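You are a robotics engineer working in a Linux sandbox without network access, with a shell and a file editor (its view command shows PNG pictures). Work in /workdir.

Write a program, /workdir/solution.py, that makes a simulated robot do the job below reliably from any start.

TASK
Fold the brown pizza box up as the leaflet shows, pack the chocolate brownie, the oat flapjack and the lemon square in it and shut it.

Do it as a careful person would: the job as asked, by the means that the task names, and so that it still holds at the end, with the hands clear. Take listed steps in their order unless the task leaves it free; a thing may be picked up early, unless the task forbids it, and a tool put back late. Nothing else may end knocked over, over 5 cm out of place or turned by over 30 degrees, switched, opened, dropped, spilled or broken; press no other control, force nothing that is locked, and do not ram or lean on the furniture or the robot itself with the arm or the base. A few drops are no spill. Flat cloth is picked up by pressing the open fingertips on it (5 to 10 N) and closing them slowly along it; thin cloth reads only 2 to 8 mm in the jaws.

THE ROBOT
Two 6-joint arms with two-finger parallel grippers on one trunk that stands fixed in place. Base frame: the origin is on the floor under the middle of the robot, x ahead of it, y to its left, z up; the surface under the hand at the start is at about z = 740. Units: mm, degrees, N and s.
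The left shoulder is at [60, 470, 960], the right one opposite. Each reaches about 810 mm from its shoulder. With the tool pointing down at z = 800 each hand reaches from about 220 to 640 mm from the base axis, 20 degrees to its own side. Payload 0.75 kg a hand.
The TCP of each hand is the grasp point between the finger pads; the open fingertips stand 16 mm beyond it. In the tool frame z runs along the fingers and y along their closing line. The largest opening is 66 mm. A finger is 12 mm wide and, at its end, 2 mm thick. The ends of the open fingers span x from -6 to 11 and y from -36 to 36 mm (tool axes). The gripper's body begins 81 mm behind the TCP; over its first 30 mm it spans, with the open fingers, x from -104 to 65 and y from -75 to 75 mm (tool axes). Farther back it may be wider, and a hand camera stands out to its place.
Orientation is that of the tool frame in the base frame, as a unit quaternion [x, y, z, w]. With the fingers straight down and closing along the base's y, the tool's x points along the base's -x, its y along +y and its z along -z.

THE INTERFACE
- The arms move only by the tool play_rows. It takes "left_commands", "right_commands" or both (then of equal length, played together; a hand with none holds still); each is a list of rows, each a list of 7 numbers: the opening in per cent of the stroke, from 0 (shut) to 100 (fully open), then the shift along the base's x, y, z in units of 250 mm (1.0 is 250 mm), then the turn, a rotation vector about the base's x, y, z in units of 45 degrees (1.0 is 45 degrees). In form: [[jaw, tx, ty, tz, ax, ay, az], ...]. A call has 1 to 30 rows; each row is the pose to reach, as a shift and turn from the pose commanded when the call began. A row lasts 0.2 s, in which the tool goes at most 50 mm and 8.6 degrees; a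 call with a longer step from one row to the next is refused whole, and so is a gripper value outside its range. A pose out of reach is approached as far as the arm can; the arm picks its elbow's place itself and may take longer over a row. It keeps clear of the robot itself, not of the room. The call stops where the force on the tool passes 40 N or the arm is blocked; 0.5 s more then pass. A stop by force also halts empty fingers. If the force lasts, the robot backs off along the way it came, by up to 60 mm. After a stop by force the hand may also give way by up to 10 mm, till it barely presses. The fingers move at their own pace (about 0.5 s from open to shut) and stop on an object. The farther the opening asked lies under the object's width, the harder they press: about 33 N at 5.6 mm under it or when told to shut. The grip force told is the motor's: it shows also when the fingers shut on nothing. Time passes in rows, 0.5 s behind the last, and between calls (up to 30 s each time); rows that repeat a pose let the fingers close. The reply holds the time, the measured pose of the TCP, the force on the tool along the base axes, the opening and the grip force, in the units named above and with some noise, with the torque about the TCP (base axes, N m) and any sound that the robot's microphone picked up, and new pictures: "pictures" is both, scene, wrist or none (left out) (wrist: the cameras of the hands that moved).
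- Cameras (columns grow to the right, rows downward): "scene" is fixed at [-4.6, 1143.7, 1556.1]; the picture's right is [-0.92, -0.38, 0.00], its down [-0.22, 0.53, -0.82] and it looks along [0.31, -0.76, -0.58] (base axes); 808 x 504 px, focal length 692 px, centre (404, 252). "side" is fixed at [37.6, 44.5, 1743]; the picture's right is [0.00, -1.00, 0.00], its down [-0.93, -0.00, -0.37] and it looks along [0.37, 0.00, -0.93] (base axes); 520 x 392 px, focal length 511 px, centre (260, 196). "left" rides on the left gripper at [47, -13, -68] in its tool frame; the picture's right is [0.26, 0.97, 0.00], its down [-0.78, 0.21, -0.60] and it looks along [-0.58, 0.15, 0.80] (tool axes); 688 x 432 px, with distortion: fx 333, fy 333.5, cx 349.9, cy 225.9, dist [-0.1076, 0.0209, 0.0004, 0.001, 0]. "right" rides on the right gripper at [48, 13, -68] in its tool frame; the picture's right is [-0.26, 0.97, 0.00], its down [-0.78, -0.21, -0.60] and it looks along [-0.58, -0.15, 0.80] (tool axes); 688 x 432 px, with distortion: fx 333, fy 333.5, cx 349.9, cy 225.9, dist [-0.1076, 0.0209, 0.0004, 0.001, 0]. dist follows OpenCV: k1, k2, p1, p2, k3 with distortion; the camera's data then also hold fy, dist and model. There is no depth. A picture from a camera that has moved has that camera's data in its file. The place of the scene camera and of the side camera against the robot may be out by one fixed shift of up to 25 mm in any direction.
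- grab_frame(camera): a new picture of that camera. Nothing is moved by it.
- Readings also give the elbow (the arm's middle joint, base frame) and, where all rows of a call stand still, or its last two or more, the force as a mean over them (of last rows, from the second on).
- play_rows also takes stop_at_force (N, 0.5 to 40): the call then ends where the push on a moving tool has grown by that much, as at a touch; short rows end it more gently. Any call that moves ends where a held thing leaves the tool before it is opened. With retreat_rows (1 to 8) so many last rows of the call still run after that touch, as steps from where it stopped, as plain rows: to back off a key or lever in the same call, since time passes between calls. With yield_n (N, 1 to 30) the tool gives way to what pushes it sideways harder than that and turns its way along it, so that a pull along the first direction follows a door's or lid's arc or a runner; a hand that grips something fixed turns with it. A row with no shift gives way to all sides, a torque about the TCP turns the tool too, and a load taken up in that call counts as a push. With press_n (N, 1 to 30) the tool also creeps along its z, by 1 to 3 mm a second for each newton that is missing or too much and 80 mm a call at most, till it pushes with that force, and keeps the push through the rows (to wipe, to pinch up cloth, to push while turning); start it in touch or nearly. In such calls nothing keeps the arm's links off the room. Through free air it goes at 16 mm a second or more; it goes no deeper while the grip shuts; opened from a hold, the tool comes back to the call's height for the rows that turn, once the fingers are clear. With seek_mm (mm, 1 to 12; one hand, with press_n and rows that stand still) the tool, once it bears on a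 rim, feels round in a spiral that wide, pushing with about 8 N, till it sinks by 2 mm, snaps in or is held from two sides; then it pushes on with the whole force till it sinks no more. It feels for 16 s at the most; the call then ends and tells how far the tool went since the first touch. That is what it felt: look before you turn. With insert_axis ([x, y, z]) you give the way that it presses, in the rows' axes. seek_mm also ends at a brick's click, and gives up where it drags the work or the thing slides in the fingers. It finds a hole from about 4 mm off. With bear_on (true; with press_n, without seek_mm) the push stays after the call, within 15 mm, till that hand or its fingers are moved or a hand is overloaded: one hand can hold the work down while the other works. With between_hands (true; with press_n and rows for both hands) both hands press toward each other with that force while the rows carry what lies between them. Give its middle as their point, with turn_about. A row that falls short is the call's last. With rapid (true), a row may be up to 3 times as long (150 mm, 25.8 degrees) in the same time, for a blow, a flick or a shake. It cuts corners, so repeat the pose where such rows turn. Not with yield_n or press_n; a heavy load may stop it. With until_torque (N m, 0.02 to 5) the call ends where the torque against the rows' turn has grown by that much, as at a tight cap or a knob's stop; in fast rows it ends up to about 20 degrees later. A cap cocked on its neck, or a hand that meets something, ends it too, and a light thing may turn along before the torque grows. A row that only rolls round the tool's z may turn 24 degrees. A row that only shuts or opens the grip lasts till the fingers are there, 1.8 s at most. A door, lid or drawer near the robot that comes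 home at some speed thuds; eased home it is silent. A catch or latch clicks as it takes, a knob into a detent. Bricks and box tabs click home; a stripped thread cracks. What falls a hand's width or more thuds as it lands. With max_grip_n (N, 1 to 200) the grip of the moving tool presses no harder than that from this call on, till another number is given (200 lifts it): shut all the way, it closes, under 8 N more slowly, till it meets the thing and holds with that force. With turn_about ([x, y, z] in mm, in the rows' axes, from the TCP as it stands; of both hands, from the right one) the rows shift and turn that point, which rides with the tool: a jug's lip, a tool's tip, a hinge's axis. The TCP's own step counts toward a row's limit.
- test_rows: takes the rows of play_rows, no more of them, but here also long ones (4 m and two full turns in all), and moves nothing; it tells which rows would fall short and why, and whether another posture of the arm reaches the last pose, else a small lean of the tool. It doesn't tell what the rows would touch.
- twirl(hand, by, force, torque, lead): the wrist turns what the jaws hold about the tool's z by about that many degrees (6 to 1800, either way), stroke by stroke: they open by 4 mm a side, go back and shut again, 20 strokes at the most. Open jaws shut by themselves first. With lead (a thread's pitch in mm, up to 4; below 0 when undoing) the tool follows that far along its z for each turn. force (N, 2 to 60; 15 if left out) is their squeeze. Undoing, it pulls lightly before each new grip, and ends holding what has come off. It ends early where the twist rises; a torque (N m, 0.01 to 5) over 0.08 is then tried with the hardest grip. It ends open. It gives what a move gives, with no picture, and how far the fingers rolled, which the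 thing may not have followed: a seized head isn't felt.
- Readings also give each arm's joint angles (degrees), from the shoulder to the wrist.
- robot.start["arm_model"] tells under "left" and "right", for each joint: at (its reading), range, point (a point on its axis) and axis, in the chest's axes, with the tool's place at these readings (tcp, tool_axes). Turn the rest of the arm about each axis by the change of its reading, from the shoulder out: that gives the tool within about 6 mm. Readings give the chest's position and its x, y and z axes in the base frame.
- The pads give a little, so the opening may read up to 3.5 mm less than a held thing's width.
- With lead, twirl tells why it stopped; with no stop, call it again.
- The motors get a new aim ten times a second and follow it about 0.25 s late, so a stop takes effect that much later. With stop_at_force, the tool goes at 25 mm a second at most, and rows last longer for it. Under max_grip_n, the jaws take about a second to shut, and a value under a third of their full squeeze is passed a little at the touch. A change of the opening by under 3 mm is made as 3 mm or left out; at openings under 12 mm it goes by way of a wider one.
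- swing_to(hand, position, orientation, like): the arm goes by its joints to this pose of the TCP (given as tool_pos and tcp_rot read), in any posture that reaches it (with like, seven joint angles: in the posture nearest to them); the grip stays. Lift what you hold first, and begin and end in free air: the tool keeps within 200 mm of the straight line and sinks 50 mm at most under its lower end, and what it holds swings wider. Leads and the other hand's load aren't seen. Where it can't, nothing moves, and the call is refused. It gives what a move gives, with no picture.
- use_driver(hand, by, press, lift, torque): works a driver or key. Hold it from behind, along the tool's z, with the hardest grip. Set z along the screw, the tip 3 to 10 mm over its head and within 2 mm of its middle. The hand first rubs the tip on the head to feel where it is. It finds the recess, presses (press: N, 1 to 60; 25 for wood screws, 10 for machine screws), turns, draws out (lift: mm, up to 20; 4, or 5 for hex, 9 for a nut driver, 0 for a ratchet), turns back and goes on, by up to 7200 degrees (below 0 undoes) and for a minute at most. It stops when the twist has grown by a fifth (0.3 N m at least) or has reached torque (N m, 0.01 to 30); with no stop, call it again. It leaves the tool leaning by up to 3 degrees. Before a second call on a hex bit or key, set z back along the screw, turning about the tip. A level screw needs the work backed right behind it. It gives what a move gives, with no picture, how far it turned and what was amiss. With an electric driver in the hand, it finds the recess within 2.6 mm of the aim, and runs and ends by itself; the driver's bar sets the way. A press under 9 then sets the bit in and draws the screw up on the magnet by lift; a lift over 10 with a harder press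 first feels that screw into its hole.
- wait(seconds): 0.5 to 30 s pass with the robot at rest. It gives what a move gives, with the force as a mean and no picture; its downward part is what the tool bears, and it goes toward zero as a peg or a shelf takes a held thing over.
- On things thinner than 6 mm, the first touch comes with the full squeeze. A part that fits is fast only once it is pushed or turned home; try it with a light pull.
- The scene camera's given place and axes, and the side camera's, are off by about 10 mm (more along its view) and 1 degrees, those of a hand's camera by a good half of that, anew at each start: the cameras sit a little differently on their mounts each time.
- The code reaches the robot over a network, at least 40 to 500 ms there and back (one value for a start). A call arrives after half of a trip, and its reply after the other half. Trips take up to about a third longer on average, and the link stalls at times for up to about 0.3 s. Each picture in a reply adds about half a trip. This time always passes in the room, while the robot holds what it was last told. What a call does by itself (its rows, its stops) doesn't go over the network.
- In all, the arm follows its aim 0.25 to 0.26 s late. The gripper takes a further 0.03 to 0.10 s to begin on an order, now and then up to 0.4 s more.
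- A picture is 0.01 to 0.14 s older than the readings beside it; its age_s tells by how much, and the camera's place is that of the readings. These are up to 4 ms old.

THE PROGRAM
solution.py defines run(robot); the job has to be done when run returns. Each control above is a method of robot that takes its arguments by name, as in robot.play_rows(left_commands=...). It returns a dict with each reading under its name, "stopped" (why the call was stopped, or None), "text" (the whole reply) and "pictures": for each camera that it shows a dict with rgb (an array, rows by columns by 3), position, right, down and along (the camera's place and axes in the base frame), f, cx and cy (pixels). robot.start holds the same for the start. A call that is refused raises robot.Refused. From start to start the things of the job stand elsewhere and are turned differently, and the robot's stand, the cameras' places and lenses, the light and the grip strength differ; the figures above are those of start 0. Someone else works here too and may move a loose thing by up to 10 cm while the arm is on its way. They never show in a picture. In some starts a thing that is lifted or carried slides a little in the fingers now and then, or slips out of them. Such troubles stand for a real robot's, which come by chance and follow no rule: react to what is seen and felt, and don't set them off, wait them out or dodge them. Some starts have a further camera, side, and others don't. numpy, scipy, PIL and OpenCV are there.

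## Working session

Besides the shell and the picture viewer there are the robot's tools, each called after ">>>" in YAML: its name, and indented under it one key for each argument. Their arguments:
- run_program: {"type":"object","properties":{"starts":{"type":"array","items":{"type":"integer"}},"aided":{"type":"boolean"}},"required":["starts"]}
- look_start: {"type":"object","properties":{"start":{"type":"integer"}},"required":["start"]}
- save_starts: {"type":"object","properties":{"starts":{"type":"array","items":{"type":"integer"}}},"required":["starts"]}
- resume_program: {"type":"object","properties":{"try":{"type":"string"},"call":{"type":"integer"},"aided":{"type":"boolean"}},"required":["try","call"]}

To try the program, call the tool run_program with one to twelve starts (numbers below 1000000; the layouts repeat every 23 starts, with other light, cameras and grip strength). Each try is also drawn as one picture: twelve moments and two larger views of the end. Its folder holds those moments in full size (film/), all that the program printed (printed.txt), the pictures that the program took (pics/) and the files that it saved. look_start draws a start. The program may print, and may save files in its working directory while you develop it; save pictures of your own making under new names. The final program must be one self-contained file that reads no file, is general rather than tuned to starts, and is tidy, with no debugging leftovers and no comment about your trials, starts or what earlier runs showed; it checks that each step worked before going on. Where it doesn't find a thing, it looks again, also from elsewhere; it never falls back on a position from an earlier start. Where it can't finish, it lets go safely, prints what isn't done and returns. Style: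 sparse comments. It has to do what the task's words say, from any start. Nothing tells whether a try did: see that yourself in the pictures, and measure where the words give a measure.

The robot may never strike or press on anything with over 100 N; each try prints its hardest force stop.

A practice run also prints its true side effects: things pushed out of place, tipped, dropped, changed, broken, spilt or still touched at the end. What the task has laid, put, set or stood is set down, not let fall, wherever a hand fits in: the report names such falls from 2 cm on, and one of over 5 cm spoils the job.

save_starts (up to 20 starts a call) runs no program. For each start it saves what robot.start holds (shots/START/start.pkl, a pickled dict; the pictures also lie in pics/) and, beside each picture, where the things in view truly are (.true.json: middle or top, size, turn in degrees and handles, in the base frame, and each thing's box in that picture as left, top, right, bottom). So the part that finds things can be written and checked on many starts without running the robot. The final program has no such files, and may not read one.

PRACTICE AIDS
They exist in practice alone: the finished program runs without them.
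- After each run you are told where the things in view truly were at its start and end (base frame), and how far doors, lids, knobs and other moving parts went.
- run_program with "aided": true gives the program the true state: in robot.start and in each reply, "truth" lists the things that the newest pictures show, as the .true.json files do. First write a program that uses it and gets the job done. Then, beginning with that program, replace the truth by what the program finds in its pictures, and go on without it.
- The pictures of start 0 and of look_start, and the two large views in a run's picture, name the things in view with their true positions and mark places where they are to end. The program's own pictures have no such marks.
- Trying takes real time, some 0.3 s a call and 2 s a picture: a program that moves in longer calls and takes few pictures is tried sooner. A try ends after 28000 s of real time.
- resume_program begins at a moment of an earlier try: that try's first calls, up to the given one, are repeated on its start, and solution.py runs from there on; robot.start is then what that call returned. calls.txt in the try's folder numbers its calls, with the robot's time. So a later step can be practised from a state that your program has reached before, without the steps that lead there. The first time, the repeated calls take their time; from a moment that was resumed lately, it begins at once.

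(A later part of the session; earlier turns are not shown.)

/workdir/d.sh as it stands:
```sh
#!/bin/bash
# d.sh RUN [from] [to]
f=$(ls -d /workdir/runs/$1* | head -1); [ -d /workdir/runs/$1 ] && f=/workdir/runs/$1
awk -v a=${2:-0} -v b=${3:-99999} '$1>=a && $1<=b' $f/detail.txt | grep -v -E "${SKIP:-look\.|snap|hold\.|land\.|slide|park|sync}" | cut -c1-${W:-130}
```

>>> run_program:
  starts: [25,27,28,30,32,33,34,38]
  aided: true

```text
start 25: the program ran to its end; ended at 2091 s after 860 calls; force stops 3, the hardest at 40 N; side effects: none; picture: runs/102_start25/film.png
truly, at the start (base frame, mm): brown pizza box middle [450.0, 213.0, 741.0], turned -1.0 degrees; chocolate brownie middle [446.0, -92.0, 758.0], turned -124.0 degrees; brown pizza box inside top [450.0, 215.0, 743.0], turned -1.0 degrees; oat flapjack middle [507.0, -143.0, 757.0], turned -134.0 degrees; lemon square middle [569.0, -194.0, 757.0], turned -127.0 degrees; white serving board middle [507.0, -143.0, 744.0], turned -130.0 degrees; brown pizza box left side middle [342.0, 216.0, 741.0], turned to 0.0 degrees (shut 90.0, open 0.0); brown pizza box left front ear middle [339.0, 101.0, 741.0], turned to -0.0 degrees (shut 90.0, open 0.0); brown pizza box inner wall middle [446.0, 46.0, 741.0], turned to 0.0 degrees (shut 90.0, open 0.0); brown pizza box left back ear middle [345.0, 328.0, 741.0], turned to 0.0 degrees (shut 90.0, open 0.0); brown pizza box front wall middle [447.0, 100.0, 741.0], turned to -0.0 degrees (shut 90.0, open 0.0); brown pizza box wall top middle [447.0, 73.0, 741.0], turned to -0.0 degrees (shut 90.0, open 0.0); brown pizza box back wall middle [452.0, 326.0, 741.0], turned to -0.0 degrees (shut 90.0, open 0.0); brown pizza box right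 side middle [558.0, 211.0, 741.0], turned to 0.0 degrees (shut 90.0, open 0.0); brown pizza box right front ear middle [555.0, 96.0, 741.0], turned to -0.0 degrees (shut 90.0, open 0.0); brown pizza box right back ear middle [560.0, 323.0, 741.0], turned to 0.0 degrees (shut 90.0, open 0.0)
truly, at the end (base frame, mm): brown pizza box middle [370.0, 69.0, 741.0], turned 2.0 degrees; chocolate brownie middle [328.0, 51.0, 753.0], turned -89.0 degrees; brown pizza box inside top [370.0, 70.0, 743.0], turned 2.0 degrees; oat flapjack middle [401.0, 41.0, 752.0], turned -113.0 degrees; lemon square middle [364.0, 112.0, 752.0], turned -106.0 degrees; brown pizza box back wall middle [366.0, 158.0, 766.0], turned to 88.1 degrees (shut 90.0, open 0.0); brown pizza box left back ear middle [309.0, 152.0, 766.0], turned to 89.8 degrees (shut 90.0, open 0.0); brown pizza box right back ear middle [424.0, 157.0, 766.0], turned to 89.4 degrees (shut 90.0, open 0.0); brown pizza box lid middle [369.0, 75.0, 788.0], turned to 92.8 degrees (shut 90.0, open 0.0); brown pizza box left lid wing middle [292.0, 69.0, 770.0], turned to 95.8 degrees (shut 90.0, open 0.0); brown pizza box left side middle [285.0, 65.0, 766.0], turned to 89.3 degrees (shut 90.0, open 0.0); brown pizza box right lid wing middle [446.0, 75.0, 770.0], turned to 97.7 degrees (shut 90.0, open 0.0); brown pizza box right side middle [454.0, 72.0, 766.0], turned to 89.3 degrees (shut 90.0, open 0.0); brown pizza box wall top middle [373.0, -17.0, 789.0], turned to 90.6 degrees (shut 90.0, open 0.0); brown pizza box lid flap middle [373.0, -9.0, 767.0], turned to 87.1 degrees (shut 90.0, open 0.0); brown pizza box inner wall middle [373.0, -14.0, 766.0], turned to 88.5 degrees (shut 90.0, open 0.0)
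truly, parts that move: brown pizza box left side turns from 90 (shut) to 0 (open) degrees: 0 at the start, 0 to 148.2 on the way, 89.3 at the end; brown pizza box left front ear turns from 90 (shut) to 0 (open) degrees: -0 at the start, -27.8 to 155.9 on the way, 89.6 at the end; brown pizza box inner wall turns from 90 (shut) to 0 (open) degrees: 0 at the start, -0.1 to 100.2 on the way, 88.5 at the end; brown pizza box left back ear turns from 90 (shut) to 0 (open) degrees: 0 at the start, -28.4 to 156.1 on the way, 89.8 at the end; brown pizza box front wall turns from 90 (shut) to 0 (open) degrees: -0 at the start, -2.8 to 90.4 on the way, 89.4 at the end; brown pizza box wall top turns from 90 (shut) to 0 (open) degrees: -0 at the start, -0.3 to 97.3 on the way, 90.6 at the end; brown pizza box back wall turns from 90 (shut) to 0 (open) degrees: -0 at the start, -0.3 to 90.5 on the way, 88.1 at the end; brown pizza box right side turns from 90 (shut) to 0 (open) degrees: 0 at the start, 0 to 142.9 on the way, 89.3 at the end
60 survey; 88 the left hand was stopped:  40 N; 216 sides; 258 ears; 350 front_wall; 362 wall_top; 392 the right hand was stopped:  40 N; 423 double_wall; 516 the left hand was stopped:  40 N; 662 lid_edges; 697 back_wall; 819 pack; 860 shut;

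start 27: the program ran to its end; ended at 3200 s after 1359 calls; force stops 0; side effects: none; picture: runs/102_start27/film.png
truly, at the start (base frame, mm): brown pizza box middle [476.0, 266.0, 741.0], turned 30.0 degrees; chocolate brownie middle [655.0, -205.0, 758.0], turned 79.0 degrees; brown pizza box inside top [475.0, 267.0, 743.0], turned 30.0 degrees; oat flapjack middle [578.0, -182.0, 757.0], turned 69.0 degrees; lemon square middle [502.0, -159.0, 757.0], turned 76.0 degrees; brown pizza box left side middle [381.0, 212.0, 741.0], turned to 0.0 degrees (shut 90.0, open 0.0); brown pizza box left front ear middle [438.0, 112.0, 741.0], turned to -0.0 degrees (shut 90.0, open 0.0); brown pizza box left back ear middle [326.0, 310.0, 741.0], turned to 0.0 degrees (shut 90.0, open 0.0); brown pizza box front wall middle [531.0, 167.0, 741.0], turned to -0.0 degrees (shut 90.0, open 0.0); brown pizza box wall top middle [545.0, 143.0, 741.0], turned to -0.0 degrees (shut 90.0, open 0.0); brown pizza box back wall middle [420.0, 364.0, 741.0], turned to -0.0 degrees (shut 90.0, open 0.0); brown pizza box inner wall middle [558.0, 120.0, 741.0], turned to 0.0 degrees (shut 90.0, open 0.0); brown pizza box right side middle [570.0, 319.0, 741.0], turned to -0.0 degrees (shut 90.0, open 0.0); brown pizza box left lid wing middle [279.0, 412.0, 741.0], turned to 0.0 degrees (shut 90.0, open 0.0); brown pizza box right front ear middle [626.0, 219.0, 741.0], turned to -0.0 degrees (shut 90.0, open 0.0); white serving board middle [578.0, -182.0, 744.0], turned 73.0 degrees
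truly, at the end (base frame, mm): brown pizza box middle [437.0, 153.0, 742.0], turned -3.0 degrees; chocolate brownie middle [655.0, -205.0, 758.0], turned 79.0 degrees; brown pizza box inside top [437.0, 155.0, 743.0], turned -3.0 degrees; oat flapjack middle [578.0, -182.0, 757.0], turned 69.0 degrees; lemon square middle [502.0, -159.0, 757.0], turned 76.0 degrees; brown pizza box left lid wing middle [369.0, 381.0, 760.0], turned to 93.6 degrees (shut 90.0, open 0.0); brown pizza box left back ear middle [384.0, 241.0, 766.0], turned to 90.7 degrees (shut 90.0, open 0.0); brown pizza box lid middle [447.0, 374.0, 741.0], turned to 0.0 degrees (shut 90.0, open 0.0); brown pizza box lid flap middle [452.0, 477.0, 742.0], turned to 0.2 degrees (shut 90.0, open 0.0); brown pizza box back wall middle [442.0, 266.0, 742.0], turned to -0.0 degrees (shut 90.0, open 0.0); brown pizza box right back ear middle [498.0, 236.0, 766.0], turned to 90.1 degrees (shut 90.0, open 0.0); brown pizza box left side middle [353.0, 157.0, 766.0], turned to 89.6 degrees (shut 90.0, open 0.0); brown pizza box right lid wing middle [545.0, 373.0, 742.0], turned to 0.1 degrees (shut 90.0, open 0.0); brown pizza box right side middle [521.0, 149.0, 766.0], turned to 89.2 degrees (shut 90.0, open 0.0); brown pizza box wall top middle [433.0, 67.0, 790.0], turned to 90.4 degrees (shut 90.0, open 0.0); brown pizza box left front ear middle [378.0, 70.0, 766.0], turned to 89.6 degrees (shut 90.0, open 0.0)
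truly, parts that move: brown pizza box left side turns from 90 (shut) to 0 (open) degrees: 0 at the start, 0 to 142.2 on the way, 89.6 at the end; brown pizza box left front ear turns from 90 (shut) to 0 (open) degrees: -0 at the start, -12.9 to 155.4 on the way, 89.6 at the end; brown pizza box left back ear turns from 90 (shut) to 0 (open) degrees: 0 at the start, -13.2 to 156.3 on the way, 90.7 at the end; brown pizza box front wall turns from 90 (shut) to 0 (open) degrees: -0 at the start, -2.7 to 90.5 on the way, 89.4 at the end; brown pizza box wall top turns from 90 (shut) to 0 (open) degrees: -0 at the start, -0.3 to 96.2 on the way, 90.4 at the end; brown pizza box back wall turns from 90 (shut) to 0 (open) degrees: -0 at the start, -0.7 to 0.5 on the way, -0 at the end; brown pizza box inner wall turns from 90 (shut) to 0 (open) degrees: 0 at the start, 0 to 109.3 on the way, 88.8 at the end; brown pizza box right side turns from 90 (shut) to 0 (open) degrees: -0 at the start, -0 to 138.3 on the way, 89.2 at the end
60 survey; 251 sides; 293 ears; 350 front_wall; 362 wall_top; 418 double_wall; 768 the left wing does not come up; 1088 the left wing does not come up; 1354 TROUBLE the right wing does not come up ['persist', 'lid_edges', 'fold']

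start 28: the program ran to its end; ended at 2408 s after 898 calls; force stops 0; side effects: none; picture: runs/102_start28/film.png
truly, at the start (base frame, mm): brown pizza box middle [446.0, 151.0, 741.0], turned -17.0 degrees; chocolate brownie middle [581.0, -244.0, 758.0], turned 31.0 degrees; brown pizza box inside top [446.0, 153.0, 743.0], turned -17.0 degrees; oat flapjack middle [547.0, -172.0, 757.0], turned 21.0 degrees; lemon square middle [513.0, -99.0, 757.0], turned 28.0 degrees; brown pizza box left side middle [343.0, 184.0, 741.0], turned to 0.0 degrees (shut 90.0, open 0.0); brown pizza box front wall middle [412.0, 43.0, 741.0], turned to -0.0 degrees (shut 90.0, open 0.0); brown pizza box left front ear middle [308.0, 74.0, 741.0], turned to -0.0 degrees (shut 90.0, open 0.0); brown pizza box wall top middle [404.0, 17.0, 741.0], turned to -0.0 degrees (shut 90.0, open 0.0); brown pizza box left back ear middle [376.0, 291.0, 741.0], turned to 0.0 degrees (shut 90.0, open 0.0); brown pizza box back wall middle [480.0, 259.0, 741.0], turned to -0.0 degrees (shut 90.0, open 0.0); brown pizza box inner wall middle [396.0, -9.0, 741.0], turned to 0.0 degrees (shut 90.0, open 0.0); brown pizza box right side middle [549.0, 119.0, 741.0], turned to 0.0 degrees (shut 90.0, open 0.0); brown pizza box right front ear middle [514.0, 9.0, 741.0], turned to -0.0 degrees (shut 90.0, open 0.0); brown pizza box right back ear middle [582.0, 226.0, 741.0], turned to 0.0 degrees (shut 90.0, open 0.0); brown pizza box lid middle [512.0, 362.0, 741.0], turned to 0.0 degrees (shut 90.0, open 0.0)
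truly, at the end (base frame, mm): brown pizza box middle [408.0, 113.0, 741.0], turned 0.0 degrees; chocolate brownie middle [370.0, 96.0, 753.0], turned 4.0 degrees; brown pizza box inside top [408.0, 115.0, 743.0], turned 0.0 degrees; oat flapjack middle [436.0, 79.0, 752.0], turned 55.0 degrees; lemon square middle [406.0, 154.0, 752.0], turned 46.0 degrees; brown pizza box left back ear middle [351.0, 199.0, 766.0], turned to 89.7 degrees (shut 90.0, open 0.0); brown pizza box back wall middle [408.0, 204.0, 766.0], turned to 87.6 degrees (shut 90.0, open 0.0); brown pizza box lid middle [408.0, 120.0, 786.0], turned to 94.7 degrees (shut 90.0, open 0.0); brown pizza box left lid wing middle [330.0, 118.0, 767.0], turned to 95.8 degrees (shut 90.0, open 0.0); brown pizza box left side middle [324.0, 114.0, 766.0], turned to 89.6 degrees (shut 90.0, open 0.0); brown pizza box right lid wing middle [485.0, 118.0, 768.0], turned to 97.6 degrees (shut 90.0, open 0.0); brown pizza box right side middle [492.0, 113.0, 766.0], turned to 89.6 degrees (shut 90.0, open 0.0); brown pizza box wall top middle [408.0, 27.0, 789.0], turned to 90.6 degrees (shut 90.0, open 0.0); brown pizza box lid flap middle [408.0, 36.0, 763.0], turned to 85.0 degrees (shut 90.0, open 0.0); brown pizza box inner wall middle [408.0, 31.0, 766.0], turned to 88.6 degrees (shut 90.0, open 0.0); brown pizza box left front ear middle [353.0, 28.0, 766.0], turned to 89.6 degrees (shut 90.0, open 0.0)
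truly, parts that move: brown pizza box left side turns from 90 (shut) to 0 (open) degrees: 0 at the start, 0 to 148 on the way, 89.6 at the end; brown pizza box front wall turns from 90 (shut) to 0 (open) degrees: -0 at the start, -3.2 to 90.6 on the way, 89.4 at the end; brown pizza box left front ear turns from 90 (shut) to 0 (open) degrees: -0 at the start, -27.8 to 155 on the way, 89.6 at the end; brown pizza box wall top turns from 90 (shut) to 0 (open) degrees: -0 at the start, -0.3 to 99.1 on the way, 90.6 at the end; brown pizza box left back ear turns from 90 (shut) to 0 (open) degrees: 0 at the start, -27.8 to 156.3 on the way, 89.7 at the end; brown pizza box back wall turns from 90 (shut) to 0 (open) degrees: -0 at the start, -1 to 90.5 on the way, 87.6 at the end; brown pizza box inner wall turns from 90 (shut) to 0 (open) degrees: 0 at the start, -0.5 to 107.8 on the way, 88.6 at the end; brown pizza box right side turns from 90 (shut) to 0 (open) degrees: 0 at the start, 0 to 146.1 on the way, 89.6 at the end
60 survey; 193 sides; 236 ears; 358 front_wall; 370 wall_top; 428 double_wall; 669 lid_edges; 714 back_wall; 824 pack; 898 shut;

start 30: the program ran to its end; ended at 2330 s after 910 calls; force stops 0; side effects: none; picture: runs/102_start30/film.png
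truly, at the start (base frame, mm): brown pizza box middle [518.0, 336.0, 741.0], turned -17.0 degrees; chocolate brownie middle [519.0, -2.0, 758.0], turned 121.0 degrees; brown pizza box inside top [518.0, 337.0, 743.0], turned -17.0 degrees; oat flapjack middle [446.0, -35.0, 757.0], turned 111.0 degrees; lemon square middle [373.0, -69.0, 757.0], turned 118.0 degrees; white serving board middle [446.0, -35.0, 744.0], turned 115.0 degrees; brown pizza box left front ear middle [381.0, 257.0, 741.0], turned to -0.0 degrees (shut 90.0, open 0.0); brown pizza box wall top middle [476.0, 201.0, 741.0], turned to -0.0 degrees (shut 90.0, open 0.0); brown pizza box front wall middle [484.0, 227.0, 741.0], turned to -0.0 degrees (shut 90.0, open 0.0); brown pizza box inner wall middle [468.0, 175.0, 741.0], turned to 0.0 degrees (shut 90.0, open 0.0); brown pizza box left side middle [414.0, 367.0, 741.0], turned to 0.0 degrees (shut 90.0, open 0.0); brown pizza box right front ear middle [587.0, 194.0, 741.0], turned to -0.0 degrees (shut 90.0, open 0.0); brown pizza box right side middle [621.0, 304.0, 741.0], turned to 0.0 degrees (shut 90.0, open 0.0); brown pizza box left back ear middle [448.0, 475.0, 741.0], turned to 0.0 degrees (shut 90.0, open 0.0); brown pizza box back wall middle [551.0, 444.0, 741.0], turned to -0.0 degrees (shut 90.0, open 0.0); leaflet middle [763.0, 210.0, 873.0], turned -94.0 degrees
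truly, at the end (base frame, mm): brown pizza box middle [384.0, 143.0, 741.0], turned -1.0 degrees; chocolate brownie middle [347.0, 122.0, 753.0], turned 86.0 degrees; brown pizza box inside top [384.0, 144.0, 743.0], turned -1.0 degrees; oat flapjack middle [417.0, 114.0, 752.0], turned 95.0 degrees; lemon square middle [367.0, 184.0, 752.0], turned -133.0 degrees; brown pizza box left back ear middle [328.0, 229.0, 766.0], turned to 90.0 degrees (shut 90.0, open 0.0); brown pizza box back wall middle [385.0, 232.0, 766.0], turned to 88.9 degrees (shut 90.0, open 0.0); brown pizza box right back ear middle [443.0, 228.0, 766.0], turned to 89.5 degrees (shut 90.0, open 0.0); brown pizza box lid middle [384.0, 148.0, 788.0], turned to 92.4 degrees (shut 90.0, open 0.0); brown pizza box left lid wing middle [307.0, 147.0, 769.0], turned to 96.7 degrees (shut 90.0, open 0.0); brown pizza box left side middle [300.0, 144.0, 766.0], turned to 89.6 degrees (shut 90.0, open 0.0); brown pizza box right lid wing middle [461.0, 145.0, 769.0], turned to 98.8 degrees (shut 90.0, open 0.0); brown pizza box right side middle [469.0, 142.0, 766.0], turned to 89.3 degrees (shut 90.0, open 0.0); brown pizza box wall top middle [383.0, 57.0, 789.0], turned to 90.9 degrees (shut 90.0, open 0.0); brown pizza box lid flap middle [383.0, 64.0, 766.0], turned to 87.6 degrees (shut 90.0, open 0.0); brown pizza box left front ear middle [328.0, 57.0, 766.0], turned to 89.6 degrees (shut 90.0, open 0.0)
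truly, parts that move: brown pizza box left front ear turns from 90 (shut) to 0 (open) degrees: -0 at the start, -27.2 to 155.1 on the way, 89.6 at the end; brown pizza box wall top turns from 90 (shut) to 0 (open) degrees: -0 at the start, -0.3 to 97 on the way, 90.9 at the end; brown pizza box front wall turns from 90 (shut) to 0 (open) degrees: -0 at the start, -1.9 to 90.5 on the way, 89.4 at the end; brown pizza box inner wall turns from 90 (shut) to 0 (open) degrees: 0 at the start, -0.2 to 104.5 on the way, 88.2 at the end; brown pizza box left side turns from 90 (shut) to 0 (open) degrees: 0 at the start, 0 to 147.4 on the way, 89.6 at the end; brown pizza box right front ear turns from 90 (shut) to 0 (open) degrees: -0 at the start, -11.8 to 152.9 on the way, 89.6 at the end; brown pizza box right side turns from 90 (shut) to 0 (open) degrees: 0 at the start, 0 to 141.8 on the way, 89.3 at the end; brown pizza box left back ear turns from 90 (shut) to 0 (open) degrees: 0 at the start, -27.7 to 156.2 on the way, 90 at the end
60 survey; 200 sides; 244 ears; 363 front_wall; 375 wall_top; 429 double_wall; 661 lid_edges; 696 back_wall; 826 pack; 856 forced; 910 shut;

start 32: the program ran to its end; ended at 2053 s after 852 calls; force stops 0; side effects: none; picture: runs/102_start32/film.png
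truly, at the start (base frame, mm): brown pizza box middle [468.0, 246.0, 741.0], turned -13.0 degrees; chocolate brownie middle [461.0, -99.0, 758.0], turned -126.0 degrees; brown pizza box inside top [468.0, 248.0, 743.0], turned -13.0 degrees; oat flapjack middle [521.0, -152.0, 757.0], turned -136.0 degrees; lemon square middle [580.0, -206.0, 757.0], turned -129.0 degrees; brown pizza box inner wall middle [431.0, 83.0, 741.0], turned to 0.0 degrees (shut 90.0, open 0.0); white serving board middle [521.0, -152.0, 744.0], turned -132.0 degrees; brown pizza box left front ear middle [337.0, 158.0, 741.0], turned to -0.0 degrees (shut 90.0, open 0.0); brown pizza box left side middle [362.0, 270.0, 741.0], turned to 0.0 degrees (shut 90.0, open 0.0); brown pizza box wall top middle [437.0, 109.0, 741.0], turned to -0.0 degrees (shut 90.0, open 0.0); brown pizza box front wall middle [443.0, 136.0, 741.0], turned to -0.0 degrees (shut 90.0, open 0.0); brown pizza box left back ear middle [387.0, 380.0, 741.0], turned to 0.0 degrees (shut 90.0, open 0.0); brown pizza box right front ear middle [548.0, 110.0, 741.0], turned to -0.0 degrees (shut 90.0, open 0.0); brown pizza box back wall middle [493.0, 357.0, 741.0], turned to -0.0 degrees (shut 90.0, open 0.0); brown pizza box right side middle [573.0, 222.0, 741.0], turned to 0.0 degrees (shut 90.0, open 0.0); brown pizza box right back ear middle [598.0, 332.0, 741.0], turned to 0.0 degrees (shut 90.0, open 0.0)
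truly, at the end (base frame, mm): brown pizza box middle [400.0, 108.0, 741.0], turned -1.0 degrees; chocolate brownie middle [438.0, 71.0, 753.0], turned -170.0 degrees; brown pizza box inside top [400.0, 110.0, 743.0], turned -1.0 degrees; oat flapjack middle [399.0, 143.0, 752.0], turned -120.0 degrees; lemon square middle [360.0, 72.0, 752.0], turned -92.0 degrees; brown pizza box left back ear middle [344.0, 195.0, 766.0], turned to 89.8 degrees (shut 90.0, open 0.0); brown pizza box back wall middle [401.0, 198.0, 766.0], turned to 87.7 degrees (shut 90.0, open 0.0); brown pizza box right back ear middle [459.0, 193.0, 766.0], turned to 89.4 degrees (shut 90.0, open 0.0); brown pizza box lid middle [400.0, 115.0, 788.0], turned to 93.1 degrees (shut 90.0, open 0.0); brown pizza box left lid wing middle [322.0, 113.0, 770.0], turned to 95.1 degrees (shut 90.0, open 0.0); brown pizza box left side middle [315.0, 110.0, 766.0], turned to 89.4 degrees (shut 90.0, open 0.0); brown pizza box right lid wing middle [477.0, 110.0, 770.0], turned to 96.7 degrees (shut 90.0, open 0.0); brown pizza box right side middle [484.0, 106.0, 766.0], turned to 89.3 degrees (shut 90.0, open 0.0); brown pizza box wall top middle [398.0, 22.0, 789.0], turned to 90.6 degrees (shut 90.0, open 0.0); brown pizza box lid flap middle [398.0, 30.0, 768.0], turned to 86.7 degrees (shut 90.0, open 0.0); brown pizza box inner wall middle [398.0, 26.0, 766.0], turned to 88.6 degrees (shut 90.0, open 0.0)
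truly, parts that move: brown pizza box inner wall turns from 90 (shut) to 0 (open) degrees: 0 at the start, -1.2 to 109.5 on the way, 88.6 at the end; brown pizza box left front ear turns from 90 (shut) to 0 (open) degrees: -0 at the start, -27.8 to 155.8 on the way, 89.6 at the end; brown pizza box left side turns from 90 (shut) to 0 (open) degrees: 0 at the start, 0 to 148.1 on the way, 89.4 at the end; brown pizza box wall top turns from 90 (shut) to 0 (open) degrees: -0 at the start, -0.3 to 99.3 on the way, 90.6 at the end; brown pizza box front wall turns from 90 (shut) to 0 (open) degrees: -0 at the start, -2.8 to 90.6 on the way, 89.4 at the end; brown pizza box left back ear turns from 90 (shut) to 0 (open) degrees: 0 at the start, -28 to 155.4 on the way, 89.8 at the end; brown pizza box right front ear turns from 90 (shut) to 0 (open) degrees: -0 at the start, -5.8 to 150.5 on the way, 89.6 at the end; brown pizza box back wall turns from 90 (shut) to 0 (open) degrees: -0 at the start, -0.7 to 90.5 on the way, 87.7 at the end
60 survey; 172 sides; 215 ears; 320 front_wall; 332 wall_top; 386 double_wall; 620 lid_edges; 655 back_wall; 768 pack; 798 forced; 852 shut;

start 33: the program ran to its end; ended at 2126 s after 849 calls; force stops 1, the hardest at 40 N; side effects: none; picture: runs/102_start33/film.png
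truly, at the start (base frame, mm): brown pizza box middle [382.0, 185.0, 741.0], turned -19.0 degrees; chocolate brownie middle [324.0, -297.0, 758.0], turned -24.0 degrees; brown pizza box inside top [383.0, 186.0, 743.0], turned -19.0 degrees; oat flapjack middle [364.0, -227.0, 757.0], turned -34.0 degrees; lemon square middle [404.0, -158.0, 757.0], turned -27.0 degrees; brown pizza box front wall middle [345.0, 77.0, 741.0], turned to -0.0 degrees (shut 90.0, open 0.0); brown pizza box wall top middle [336.0, 52.0, 741.0], turned to -0.0 degrees (shut 90.0, open 0.0); brown pizza box inner wall middle [328.0, 26.0, 741.0], turned to 0.0 degrees (shut 90.0, open 0.0); white serving board middle [364.0, -227.0, 744.0], turned -30.0 degrees; brown pizza box right front ear middle [447.0, 41.0, 741.0], turned to -0.0 degrees (shut 90.0, open 0.0); brown pizza box left front ear middle [243.0, 111.0, 741.0], turned to -0.0 degrees (shut 90.0, open 0.0); brown pizza box right side middle [485.0, 149.0, 741.0], turned to 0.0 degrees (shut 90.0, open 0.0); brown pizza box left side middle [280.0, 220.0, 741.0], turned to 0.0 degrees (shut 90.0, open 0.0); brown pizza box back wall middle [419.0, 292.0, 741.0], turned to -0.0 degrees (shut 90.0, open 0.0); brown pizza box right back ear middle [521.0, 256.0, 741.0], turned to 0.0 degrees (shut 90.0, open 0.0); brown pizza box left back ear middle [317.0, 326.0, 741.0], turned to 0.0 degrees (shut 90.0, open 0.0)
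truly, at the end (base frame, mm): brown pizza box middle [394.0, 107.0, 741.0], turned -2.0 degrees; chocolate brownie middle [373.0, 66.0, 753.0], turned -49.0 degrees; brown pizza box inside top [394.0, 108.0, 743.0], turned -2.0 degrees; oat flapjack middle [362.0, 143.0, 752.0], turned -59.0 degrees; lemon square middle [429.0, 102.0, 752.0], turned -4.0 degrees; brown pizza box lid middle [395.0, 114.0, 788.0], turned to 93.6 degrees (shut 90.0, open 0.0); brown pizza box left lid wing middle [317.0, 114.0, 769.0], turned to 96.5 degrees (shut 90.0, open 0.0); brown pizza box left side middle [310.0, 110.0, 766.0], turned to 89.8 degrees (shut 90.0, open 0.0); brown pizza box left back ear middle [341.0, 195.0, 766.0], turned to 89.4 degrees (shut 90.0, open 0.0); brown pizza box wall top middle [391.0, 21.0, 789.0], turned to 93.2 degrees (shut 90.0, open 0.0); brown pizza box back wall middle [398.0, 197.0, 766.0], turned to 87.5 degrees (shut 90.0, open 0.0); brown pizza box left front ear middle [336.0, 23.0, 766.0], turned to 89.6 degrees (shut 90.0, open 0.0); brown pizza box lid flap middle [391.0, 29.0, 767.0], turned to 86.1 degrees (shut 90.0, open 0.0); brown pizza box inner wall middle [391.0, 25.0, 765.0], turned to 85.9 degrees (shut 90.0, open 0.0); brown pizza box front wall middle [391.0, 17.0, 766.0], turned to 89.4 degrees (shut 90.0, open 0.0); brown pizza box right back ear middle [455.0, 190.0, 766.0], turned to 89.4 degrees (shut 90.0, open 0.0)
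truly, parts that move: brown pizza box front wall turns from 90 (shut) to 0 (open) degrees: -0 at the start, -2.9 to 90.5 on the way, 89.4 at the end; brown pizza box wall top turns from 90 (shut) to 0 (open) degrees: -0 at the start, -0.3 to 99.8 on the way, 93.2 at the end; brown pizza box inner wall turns from 90 (shut) to 0 (open) degrees: 0 at the start, -0.2 to 109.6 on the way, 85.9 at the end; brown pizza box right front ear turns from 90 (shut) to 0 (open) degrees: -0 at the start, -13.3 to 154.6 on the way, 89.6 at the end; brown pizza box left front ear turns from 90 (shut) to 0 (open) degrees: -0 at the start, -27.4 to 155.4 on the way, 89.6 at the end; brown pizza box right side turns from 90 (shut) to 0 (open) degrees: 0 at the start, 0 to 142.5 on the way, 89.6 at the end; brown pizza box left side turns from 90 (shut) to 0 (open) degrees: 0 at the start, 0 to 147.5 on the way, 89.8 at the end; brown pizza box back wall turns from 90 (shut) to 0 (open) degrees: -0 at the start, -0.4 to 90.5 on the way, 87.5 at the end
60 survey; 80 the left hand was stopped:  40 N; 193 sides; 245 ears; 332 front_wall; 344 wall_top; 425 double_wall; 618 lid_edges; 653 back_wall; 763 pack; 793 forced; 849 shut;

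start 34: the program ran to its end; ended at 694 s after 239 calls; force stops 0; side effects: none; picture: runs/102_start34/film.png
truly, at the start (base frame, mm): brown pizza box middle [459.0, 170.0, 741.0], turned 35.0 degrees; chocolate brownie middle [592.0, -168.0, 758.0], turned 67.0 degrees; brown pizza box inside top [458.0, 171.0, 743.0], turned 35.0 degrees; oat flapjack middle [522.0, -129.0, 757.0], turned 57.0 degrees; lemon square middle [452.0, -91.0, 757.0], turned 64.0 degrees; brown pizza box left back ear middle [306.0, 200.0, 741.0], turned to 0.0 degrees (shut 90.0, open 0.0); brown pizza box left side middle [371.0, 108.0, 741.0], turned to 0.0 degrees (shut 90.0, open 0.0); brown pizza box back wall middle [394.0, 263.0, 741.0], turned to -0.0 degrees (shut 90.0, open 0.0); brown pizza box left lid wing middle [250.0, 297.0, 741.0], turned to 0.0 degrees (shut 90.0, open 0.0); brown pizza box left front ear middle [437.0, 14.0, 741.0], turned to -0.0 degrees (shut 90.0, open 0.0); brown pizza box lid middle [332.0, 351.0, 741.0], turned to 0.0 degrees (shut 90.0, open 0.0); brown pizza box front wall middle [525.0, 77.0, 741.0], turned to -0.0 degrees (shut 90.0, open 0.0); brown pizza box wall top middle [540.0, 55.0, 741.0], turned to -0.0 degrees (shut 90.0, open 0.0); brown pizza box right back ear middle [483.0, 324.0, 741.0], turned to 0.0 degrees (shut 90.0, open 0.0); brown pizza box right side middle [548.0, 232.0, 741.0], turned to 0.0 degrees (shut 90.0, open 0.0); brown pizza box inner wall middle [556.0, 33.0, 741.0], turned to 0.0 degrees (shut 90.0, open 0.0)
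truly, at the end (base frame, mm): brown pizza box middle [401.0, 236.0, 742.0], turned -1.0 degrees; chocolate brownie middle [592.0, -168.0, 758.0], turned 67.0 degrees; brown pizza box inside top [401.0, 237.0, 743.0], turned -1.0 degrees; oat flapjack middle [522.0, -130.0, 757.0], turned 57.0 degrees; lemon square middle [452.0, -91.0, 757.0], turned 64.0 degrees; brown pizza box left back ear middle [312.0, 349.0, 765.0], turned to -11.5 degrees (shut 90.0, open 0.0); brown pizza box back wall middle [403.0, 349.0, 742.0], turned to -0.0 degrees (shut 90.0, open 0.0); brown pizza box left side middle [316.0, 237.0, 766.0], turned to 86.6 degrees (shut 90.0, open 0.0); brown pizza box left lid wing middle [306.0, 461.0, 742.0], turned to 0.0 degrees (shut 90.0, open 0.0); brown pizza box lid middle [404.0, 457.0, 741.0], turned to -0.0 degrees (shut 90.0, open 0.0); brown pizza box right back ear middle [494.0, 347.0, 765.0], turned to -13.2 degrees (shut 90.0, open 0.0); brown pizza box right side middle [486.0, 235.0, 766.0], turned to 88.4 degrees (shut 90.0, open 0.0); brown pizza box right lid wing middle [502.0, 459.0, 742.0], turned to 0.0 degrees (shut 90.0, open 0.0); brown pizza box lid flap middle [405.0, 560.0, 742.0], turned to 0.0 degrees (shut 90.0, open 0.0); brown pizza box left front ear middle [309.0, 122.0, 765.0], turned to -11.1 degrees (shut 90.0, open 0.0); brown pizza box front wall middle [400.0, 122.0, 742.0], turned to 0.1 degrees (shut 90.0, open 0.0)
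truly, parts that move: brown pizza box left back ear turns from 90 (shut) to 0 (open) degrees: 0 at the start, -24.9 to 0 on the way, -11.5 at the end; brown pizza box left side turns from 90 (shut) to 0 (open) degrees: 0 at the start, 0 to 146.5 on the way, 86.6 at the end; brown pizza box back wall turns from 90 (shut) to 0 (open) degrees: -0 at the start, -0 to 0.2 on the way, -0 at the end; brown pizza box left lid wing turns from 90 (shut) to 0 (open) degrees: 0 at the start, 0 to 0 on the way, 0 at the end; brown pizza box left front ear turns from 90 (shut) to 0 (open) degrees: -0 at the start, -24.4 to 0.1 on the way, -11.1 at the end; brown pizza box lid turns from 90 (shut) to 0 (open) degrees: 0 at the start, -0.2 to 0 on the way, -0 at the end; brown pizza box front wall turns from 90 (shut) to 0 (open) degrees: -0 at the start, -0 to 0.4 on the way, 0.1 at the end; brown pizza box wall top turns from 90 (shut) to 0 (open) degrees: -0 at the start, -0 to -0 on the way, -0 at the end
60 survey; 211 the box is not found; 237 TROUBLE the box is not found ['persist', 'look']

start 38: the program ran to its end; ended at 712 s after 246 calls; force stops 0; side effects: none; picture: runs/102_start38/film.png
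truly, at the start (base frame, mm): brown pizza box middle [392.0, 124.0, 741.0], turned 0.0 degrees; chocolate brownie middle [357.0, -226.0, 758.0], turned -130.0 degrees; brown pizza box inside top [392.0, 126.0, 743.0], turned 0.0 degrees; oat flapjack middle [413.0, -284.0, 757.0], turned -140.0 degrees; lemon square middle [468.0, -342.0, 757.0], turned -133.0 degrees; brown pizza box left side middle [284.0, 125.0, 741.0], turned to 0.0 degrees (shut 90.0, open 0.0); brown pizza box front wall middle [391.0, 11.0, 741.0], turned to -0.0 degrees (shut 90.0, open 0.0); brown pizza box left front ear middle [283.0, 10.0, 741.0], turned to -0.0 degrees (shut 90.0, open 0.0); brown pizza box wall top middle [391.0, -17.0, 741.0], turned to -0.0 degrees (shut 90.0, open 0.0); brown pizza box inner wall middle [391.0, -44.0, 741.0], turned to 0.0 degrees (shut 90.0, open 0.0); brown pizza box right side middle [500.0, 123.0, 741.0], turned to 0.0 degrees (shut 90.0, open 0.0); brown pizza box back wall middle [392.0, 237.0, 741.0], turned to -0.0 degrees (shut 90.0, open 0.0); brown pizza box left back ear middle [285.0, 237.0, 741.0], turned to 0.0 degrees (shut 90.0, open 0.0); brown pizza box right front ear middle [499.0, 8.0, 741.0], turned to -0.0 degrees (shut 90.0, open 0.0); white serving board middle [413.0, -284.0, 744.0], turned -136.0 degrees; brown pizza box right back ear middle [500.0, 236.0, 741.0], turned to 0.0 degrees (shut 90.0, open 0.0)
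truly, at the end (base frame, mm): brown pizza box middle [411.0, 190.0, 742.0], turned -2.0 degrees; chocolate brownie middle [357.0, -226.0, 758.0], turned -130.0 degrees; brown pizza box inside top [411.0, 191.0, 743.0], turned -2.0 degrees; oat flapjack middle [413.0, -284.0, 757.0], turned -140.0 degrees; lemon square middle [468.0, -342.0, 757.0], turned -133.0 degrees; brown pizza box left back ear middle [356.0, 276.0, 767.0], turned to 91.5 degrees (shut 90.0, open 0.0); brown pizza box left lid wing middle [320.0, 417.0, 742.0], turned to 0.1 degrees (shut 90.0, open 0.0); brown pizza box lid middle [418.0, 411.0, 741.0], turned to 0.0 degrees (shut 90.0, open 0.0); white serving board middle [413.0, -284.0, 744.0], turned -136.0 degrees; brown pizza box back wall middle [415.0, 303.0, 741.0], turned to 0.0 degrees (shut 90.0, open 0.0); brown pizza box right back ear middle [472.0, 273.0, 767.0], turned to 90.4 degrees (shut 90.0, open 0.0); brown pizza box left side middle [326.0, 192.0, 766.0], turned to 87.5 degrees (shut 90.0, open 0.0); brown pizza box lid flap middle [421.0, 514.0, 742.0], turned to 0.0 degrees (shut 90.0, open 0.0); brown pizza box right lid wing middle [516.0, 411.0, 742.0], turned to 0.1 degrees (shut 90.0, open 0.0); brown pizza box right side middle [497.0, 187.0, 766.0], turned to 86.6 degrees (shut 90.0, open 0.0); brown pizza box left front ear middle [353.0, 106.0, 767.0], turned to 91.0 degrees (shut 90.0, open 0.0)
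truly, parts that move: brown pizza box left side turns from 90 (shut) to 0 (open) degrees: 0 at the start, 0 to 145.7 on the way, 87.5 at the end; brown pizza box front wall turns from 90 (shut) to 0 (open) degrees: -0 at the start, -1.6 to 0.1 on the way, -0 at the end; brown pizza box left front ear turns from 90 (shut) to 0 (open) degrees: -0 at the start, -22.1 to 154.7 on the way, 91 at the end; brown pizza box wall top turns from 90 (shut) to 0 (open) degrees: -0 at the start, -0.3 to 0.4 on the way, -0 at the end; brown pizza box inner wall turns from 90 (shut) to 0 (open) degrees: 0 at the start, 0 to 1 on the way, 0.1 at the end; brown pizza box right side turns from 90 (shut) to 0 (open) degrees: 0 at the start, 0 to 144.4 on the way, 86.6 at the end; brown pizza box back wall turns from 90 (shut) to 0 (open) degrees: -0 at the start, -0.3 to 0.4 on the way, 0 at the end; brown pizza box left back ear turns from 90 (shut) to 0 (open) degrees: 0 at the start, -22.5 to 155.7 on the way, 91.5 at the end
60 survey; 186 sides; 214 the left hand cannot reach [492.  60. 846.]; 229 the left hand cannot reach [495.  61. 846.]; 241 TROUBLE the left hand cannot reach [496.  63. 846.] ['persist', 'ears', 'fold_ear', 'go']
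```

```bash
cd /workdir; export SKIP='snap|hold\.|park|sync|gaze|slide\.(move|go)|hover|land\.|leave|touch'; W=130 ./d.sh 102_start34 170 212 | sed 's/stroke\.//; s/fold\.//' | tail -24; echo; W=130 ./d.sh 102_start38 176 216 | grep -v fold_ear | tail -12; echo; W=130 ./d.sh 102_start33 344 425 | grep -E 'heard|see|STOP|latch|==' | tail -22
```

```text
184 sweep.wait RS=148 RFE=-28 RBE=-28
185 sweep.rock.move l[74 21  8] F[-6  3  4] w66/0 T 401,236,-1 RS=88 RFE=-13 RBE=-13
187 see1 None 407,235,-1 RS=63(88) LFE=-5(-11) RFE=0(-13) LBE=-4(-12) RBE=0(-13)
189 see2 None 407,235,-1 RS=63(88) LFE=-5(-11) RFE=0(-13) LBE=-4(-12) RBE=0(-13)
189 see2 None 407,235,-1 RS=63(88) LFE=-5(-11) RFE=0(-13) LBE=-4(-12) RBE=0(-13)
191 see3 None 407,235,-1 RS=63(88) LFE=-5(-11) RFE=0(-13) LBE=-4(-12) RBE=0(-13)
191 see3 None 407,235,-1 RS=63(88) LFE=-5(-11) RFE=0(-13) LBE=-4(-12) RBE=0(-13)
193 see3 None 407,235,-1 RS=63(88) LFE=-5(-11) RFE=0(-13) LBE=-4(-12) RBE=0(-13)
193 see3 None 407,235,-1 RS=63(88) LFE=-5(-11) RFE=0(-13) LBE=-4(-12) RBE=0(-13)
194 peek.look.fixed_views
195 peek.look.fixed_views
199 see2 None 407,223,-1 RS=63(88) LFE=-5(-11) RFE=0(-13) LBE=-4(-12) RBE=0(-13)
199 see2 None 407,223,-1 RS=63(88) LFE=-5(-11) RFE=0(-13) LBE=-4(-12) RBE=0(-13)
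201 see3 None 407,223,-1 RS=63(88) LFE=-5(-11) RFE=0(-13) LBE=-4(-12) RBE=0(-13)
201 see3 None 407,223,-1 RS=63(88) LFE=-5(-11) RFE=0(-13) LBE=-4(-12) RBE=0(-13)
202 peek.look.fixed_views
203 peek.look.fixed_views
207 see2 None 407,223,-1 RS=63(88) LFE=-5(-11) RFE=0(-13) LBE=-4(-12) RBE=0(-13)
207 see2 None 407,223,-1 RS=63(88) LFE=-5(-11) RFE=0(-13) LBE=-4(-12) RBE=0(-13)
209 see3 None 407,223,-1 RS=63(88) LFE=-5(-11) RFE=0(-13) LBE=-4(-12) RBE=0(-13)
209 see3 None 407,223,-1 RS=63(88) LFE=-5(-11) RFE=0(-13) LBE=-4(-12) RBE=0(-13)
210 peek.look.fixed_views
211 peek.look.fixed_views
211 the box is not found; trying again

177 sweep.rock.move l[75 21 10] F[-7  5  5] w66/0 T 410,185,-2 RS=86 RFE=-8 RBE=-8
179 see1 None 416,183,-2 RS=63(86) RFE=0(-8) LBE=-4(-8) RBE=0(-8)
181 see2 None 416,183,-2 RS=63(86) RFE=0(-8) LBE=-4(-8) RBE=0(-8)
181 see2 None 416,183,-2 RS=63(86) RFE=0(-8) LBE=-4(-8) RBE=0(-8)
183 see3 None 416,183,-2 RS=63(86) RFE=0(-8) LBE=-4(-8) RBE=0(-8)
183 see3 None 416,183,-2 RS=63(86) RFE=0(-8) LBE=-4(-8) RBE=0(-8)
185 see3 True 409,184,-2 RS=87(86) RFE=0(-8) RBE=0(-8)
186 fold.peek.go l[ 78  20 115] F[-11   6  -1] w66/0
186 == sides box 409,184,-2 LS=86 RS=87 LFE=-8 RFE=-4(-8) LBE=-9 RBE=-4(-8)
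214 the left hand cannot reach [492.  60. 846.]; trying again
215 retire.withdraw.move l[48 85 91] F[ 2 -2 -4] w38/0
216 retire.withdraw.move l[ 47  86 127] F[ 0  0 -5] w38/0

344 see2 True 395,229,-1 FW=41(40) WT=39(54) IW=22(7)
344 == wall_top box 395,229,-1 LS=87 RS=85 FW=41 WT=39(54) IW=22(7) LFE=91 RFE=89 LBE=90 RBE=90
354 see2 True 401,132,10 WT=39(54) IW=22(7)
381 see2 True 403,130,10 FW=51(52) WT=62(59) IW=49(54)
400 !! ['roll', 'move'] heard: click, click
408 see2 True 404,130,11 FW=90(90) WT=46(81) IW=13(98)
409 latch.pinch_wall.go l[ -2 -84  90] F[-6 13  1] w34/0
410 latch.pinch_wall.move l[ -1 -86  15] F[ 1 -2  4] w34/0
411 latch.pinch_wall.grip l[ -2 -85  11] F[ 1 -4  5] w8/19 T 403,127,10
412 latch.pinch_wall.move l[ -2 -85  11] F[ 2 -4 23] w8/19 T 404,127,10 WT=82
413 latch.pinch_wall.move l[ -1 -85   3] F[ 3 -4 28] w9/14 WT=83 IW=97
414 latch.pinch_wall.move l[ -1 -85  88] F[ 1 -1 -5] w34/0 T 403,127,10 IW=96
419 double_wall.latch.wait
425 see2 True 404,130,10 FW=89(89)
425 == double_wall box 404,130,10 LS=89 RS=89 FW=89 WT=90 IW=90 LFE=91 RFE=89 LBE=90 RBE=89
```

```bash
cd /workdir && export SKIP='snap|hold\.|park|sync|gaze|slide\.(move|go)|hover|leave'; W=130 ./d.sh 102_start27 418 470 | sed 's/stroke\.//; s/fold\.//' | head -40; grep -E '^[0-9]+ see' runs/102_start27/detail.txt | awk '$1>418' | cut -d' ' -f4,5 | tr '\n' ';' | cut -c1-2200
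```

```text
418 see2 True 401,135,10 FW=89(89)
418 == double_wall box 401,135,10 LS=89 RS=89 FW=89 WT=90 IW=90 LFE=90 RFE=88 LBE=93 RBE=91
428 see2 True 409,150,-10 
430 see1 True 409,150,-10 
431 land.move l[-96 252  12] F[2 0 4] w66/0
432 land.touch.move l[-97 252   1] F[-1  0 20] w66/0
433 move l[-92 252   1] F[-8  1 20] w54/10 T 406,152,-9
434 roll.move l[-92 252   2] F[-6 -1 15] w54/9 LW=1
435 move l[-92 252   2] F[-1  0 19] w54/9
436 grip l[-92 252   2] F[-5  0 18] w54/13
437 roll.move l[-86 252   9] F[-5  0  2] w12/0 T 403,154,-8 LW=0
438 rock.move l[-115  252    3] F[ 6  0 -4] w66/1 T 404,154,-8
439 move l[-103  251  117] F[ 0  0 -6] w66/0
440 see1 True 408,151,-9 LW=1(0)
441 land.move l[-96 251  12] F[2 1 3] w66/0
442 land.touch.move l[-97 251   1] F[ 0  1 20] w66/0
443 move l[-92 251   1] F[-5  0 20] w54/9
444 roll.move l[-92 251   2] F[-6  1 16] w54/9
445 move l[-92 251   2] F[-4  0 19] w54/9
446 grip l[-92 251   2] F[-1  0 19] w54/12
447 roll.move l[-85 250  12] F[-4  0  7] w27/0 T 402,155,-8
448 rock.move l[-108  250    3] F[ 6  0 -4] w66/0 T 406,154,-8
449 move l[-103  251  117] F[ 1 -1 -6] w66/0
450 see1 True 408,151,-8 LW=0(0)
461 see2 True 411,151,-10 
463 see1 True 411,151,-10 
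464 land.move l[-96 251  12] F[ 1 -1  3] w66/0
465 land.touch.move l[-97 252   1] F[ 1  0 19] w66/0
466 move l[-92 252   1] F[-6  1 17] w55/8 T 407,153,-10
467 roll.move l[-93 252   2] F[-3 -1 13] w55/8
468 move l[-92 252   2] F[ 0 -1 18] w55/8 LW=1
469 grip l[-92 252   2] F[-1  0 18] w55/10
470 roll.move l[-86 252  11] F[-6  0  5] w22/0 T 404,155,-9 LW=0
409,150,-10 ;409,150,-10 ;408,151,-9 LW=1(0);408,151,-8 LW=0(0);411,151,-10 ;411,151,-10 ;408,152,-9 LW=1(0);408,153,-8 LW=1(0);410,152,-9 ;410,152,-10 ;407,153,-8 LW=1(0);410,151,-10 ;410,151,-10 ;410,152,-9 LW=0(0);408,152,-8 LW=1(0);410,151,-9 ;410,151,-10 ;409,153,-8 LW=1(0);411,151,-9 ;411,151,-10 ;408,154,-8 LW=0(0);410,150,-10 ;410,150,-10 ;410,151,-9 LW=1(0);408,152,-8 LW=1(0);410,151,-10 ;409,150,-10 ;408,152,-9 LW=0(0);409,151,-10 ;409,151,-10 ;407,153,-9 LW=0(0);410,150,-10 ;410,150,-10 ;410,151,-9 LW=1(0);409,152,-8 LW=1(0);410,151,-9 ;409,151,-9 ;408,152,-8 LW=0(0);410,151,-9 ;409,151,-9 ;407,153,-8 LW=0(0);410,151,-9 ;409,152,-9 ;410,152,-9 LW=1(0);410,152,-8 ;410,152,-9 ;408,153,-8 LW=1(0);409,150,-10 ;409,150,-10 ;409,151,-9 LW=1(0);408,152,-8 LW=0(0);410,151,-10 ;409,151,-10 ;408,153,-9 LW=1(0);409,151,-9 ;409,151,-9 ;407,153,-8 LW=1(0);409,149,-10 ;408,150,-10 ;408,151,-9 LW=0(0);407,151,-8 LW=-0(0);409,150,-10 ;408,150,-10 ;407,152,-9 LW=1(0);409,150,-9 ;409,150,-10 ;408,151,-9 LW=1(0);409,150,-9 ;409,150,-10 ;408,152,-9 LW=1(0);410,151,-10 ;409,151,-10 ;409,152,-9 LW=0(0);408,153,-8 LW=1(0);410,151,-9 ;409,151,-10 ;408,153,-9 LW=1(0);410,151,-9 ;410,151,-10 ;412,150,-9 LW=1(1);415,150,-9 LW=25(24);416,150,-10 LW=35(34);419,149,-10 LW=69(69);426,147,-10 LW=95(94);425,147,-10 ;421,150,-1 ;421,151,-1 ;421,151,-1 RW=0(0);424,150,-1 RW=0(0);424,150,-1 RW=0(0);425,151,-2 RW=0(0);425,151,-2 RW=0(0);428,150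,-2 RW=0(0);428,150,-2 RW=0(0);429,151,-2 RW=0(0);432,151,-3 RW=1(0);435,151,-3 RW=1(0);435,151,-3 RW=1(0);437,150,-4 RW=0(0);437,150,-4 RW=0(0);440,150,-4 RW=0(0);440,150,-4 RW=0(0);443,150,-4 RW=0(0);443,150,-4 RW=0(0);448,149,-5 RW=0(0);448,149,-5 RW=0(0);451,149,-6 RW=0(0);422,150,0 ;421,152,-0 ;421,152,-0 RW=0(0);423,151,-0 RW=0(0);423,151,-0 RW=0(0);427,151,-1 RW=0(0);427,151,-1 RW=0(0);431,151,-1 RW=0(0);431,151,-1 RW=0(0);433,151,-2 RW=0(0);433,151,-2 RW=0(0);435,151,-2 RW=0(0);435,151,-2 RW=0(0);437,151,-3 RW=0(0);437,151,-3 RW=0(0);440,151,-3 RW=0(0);
```

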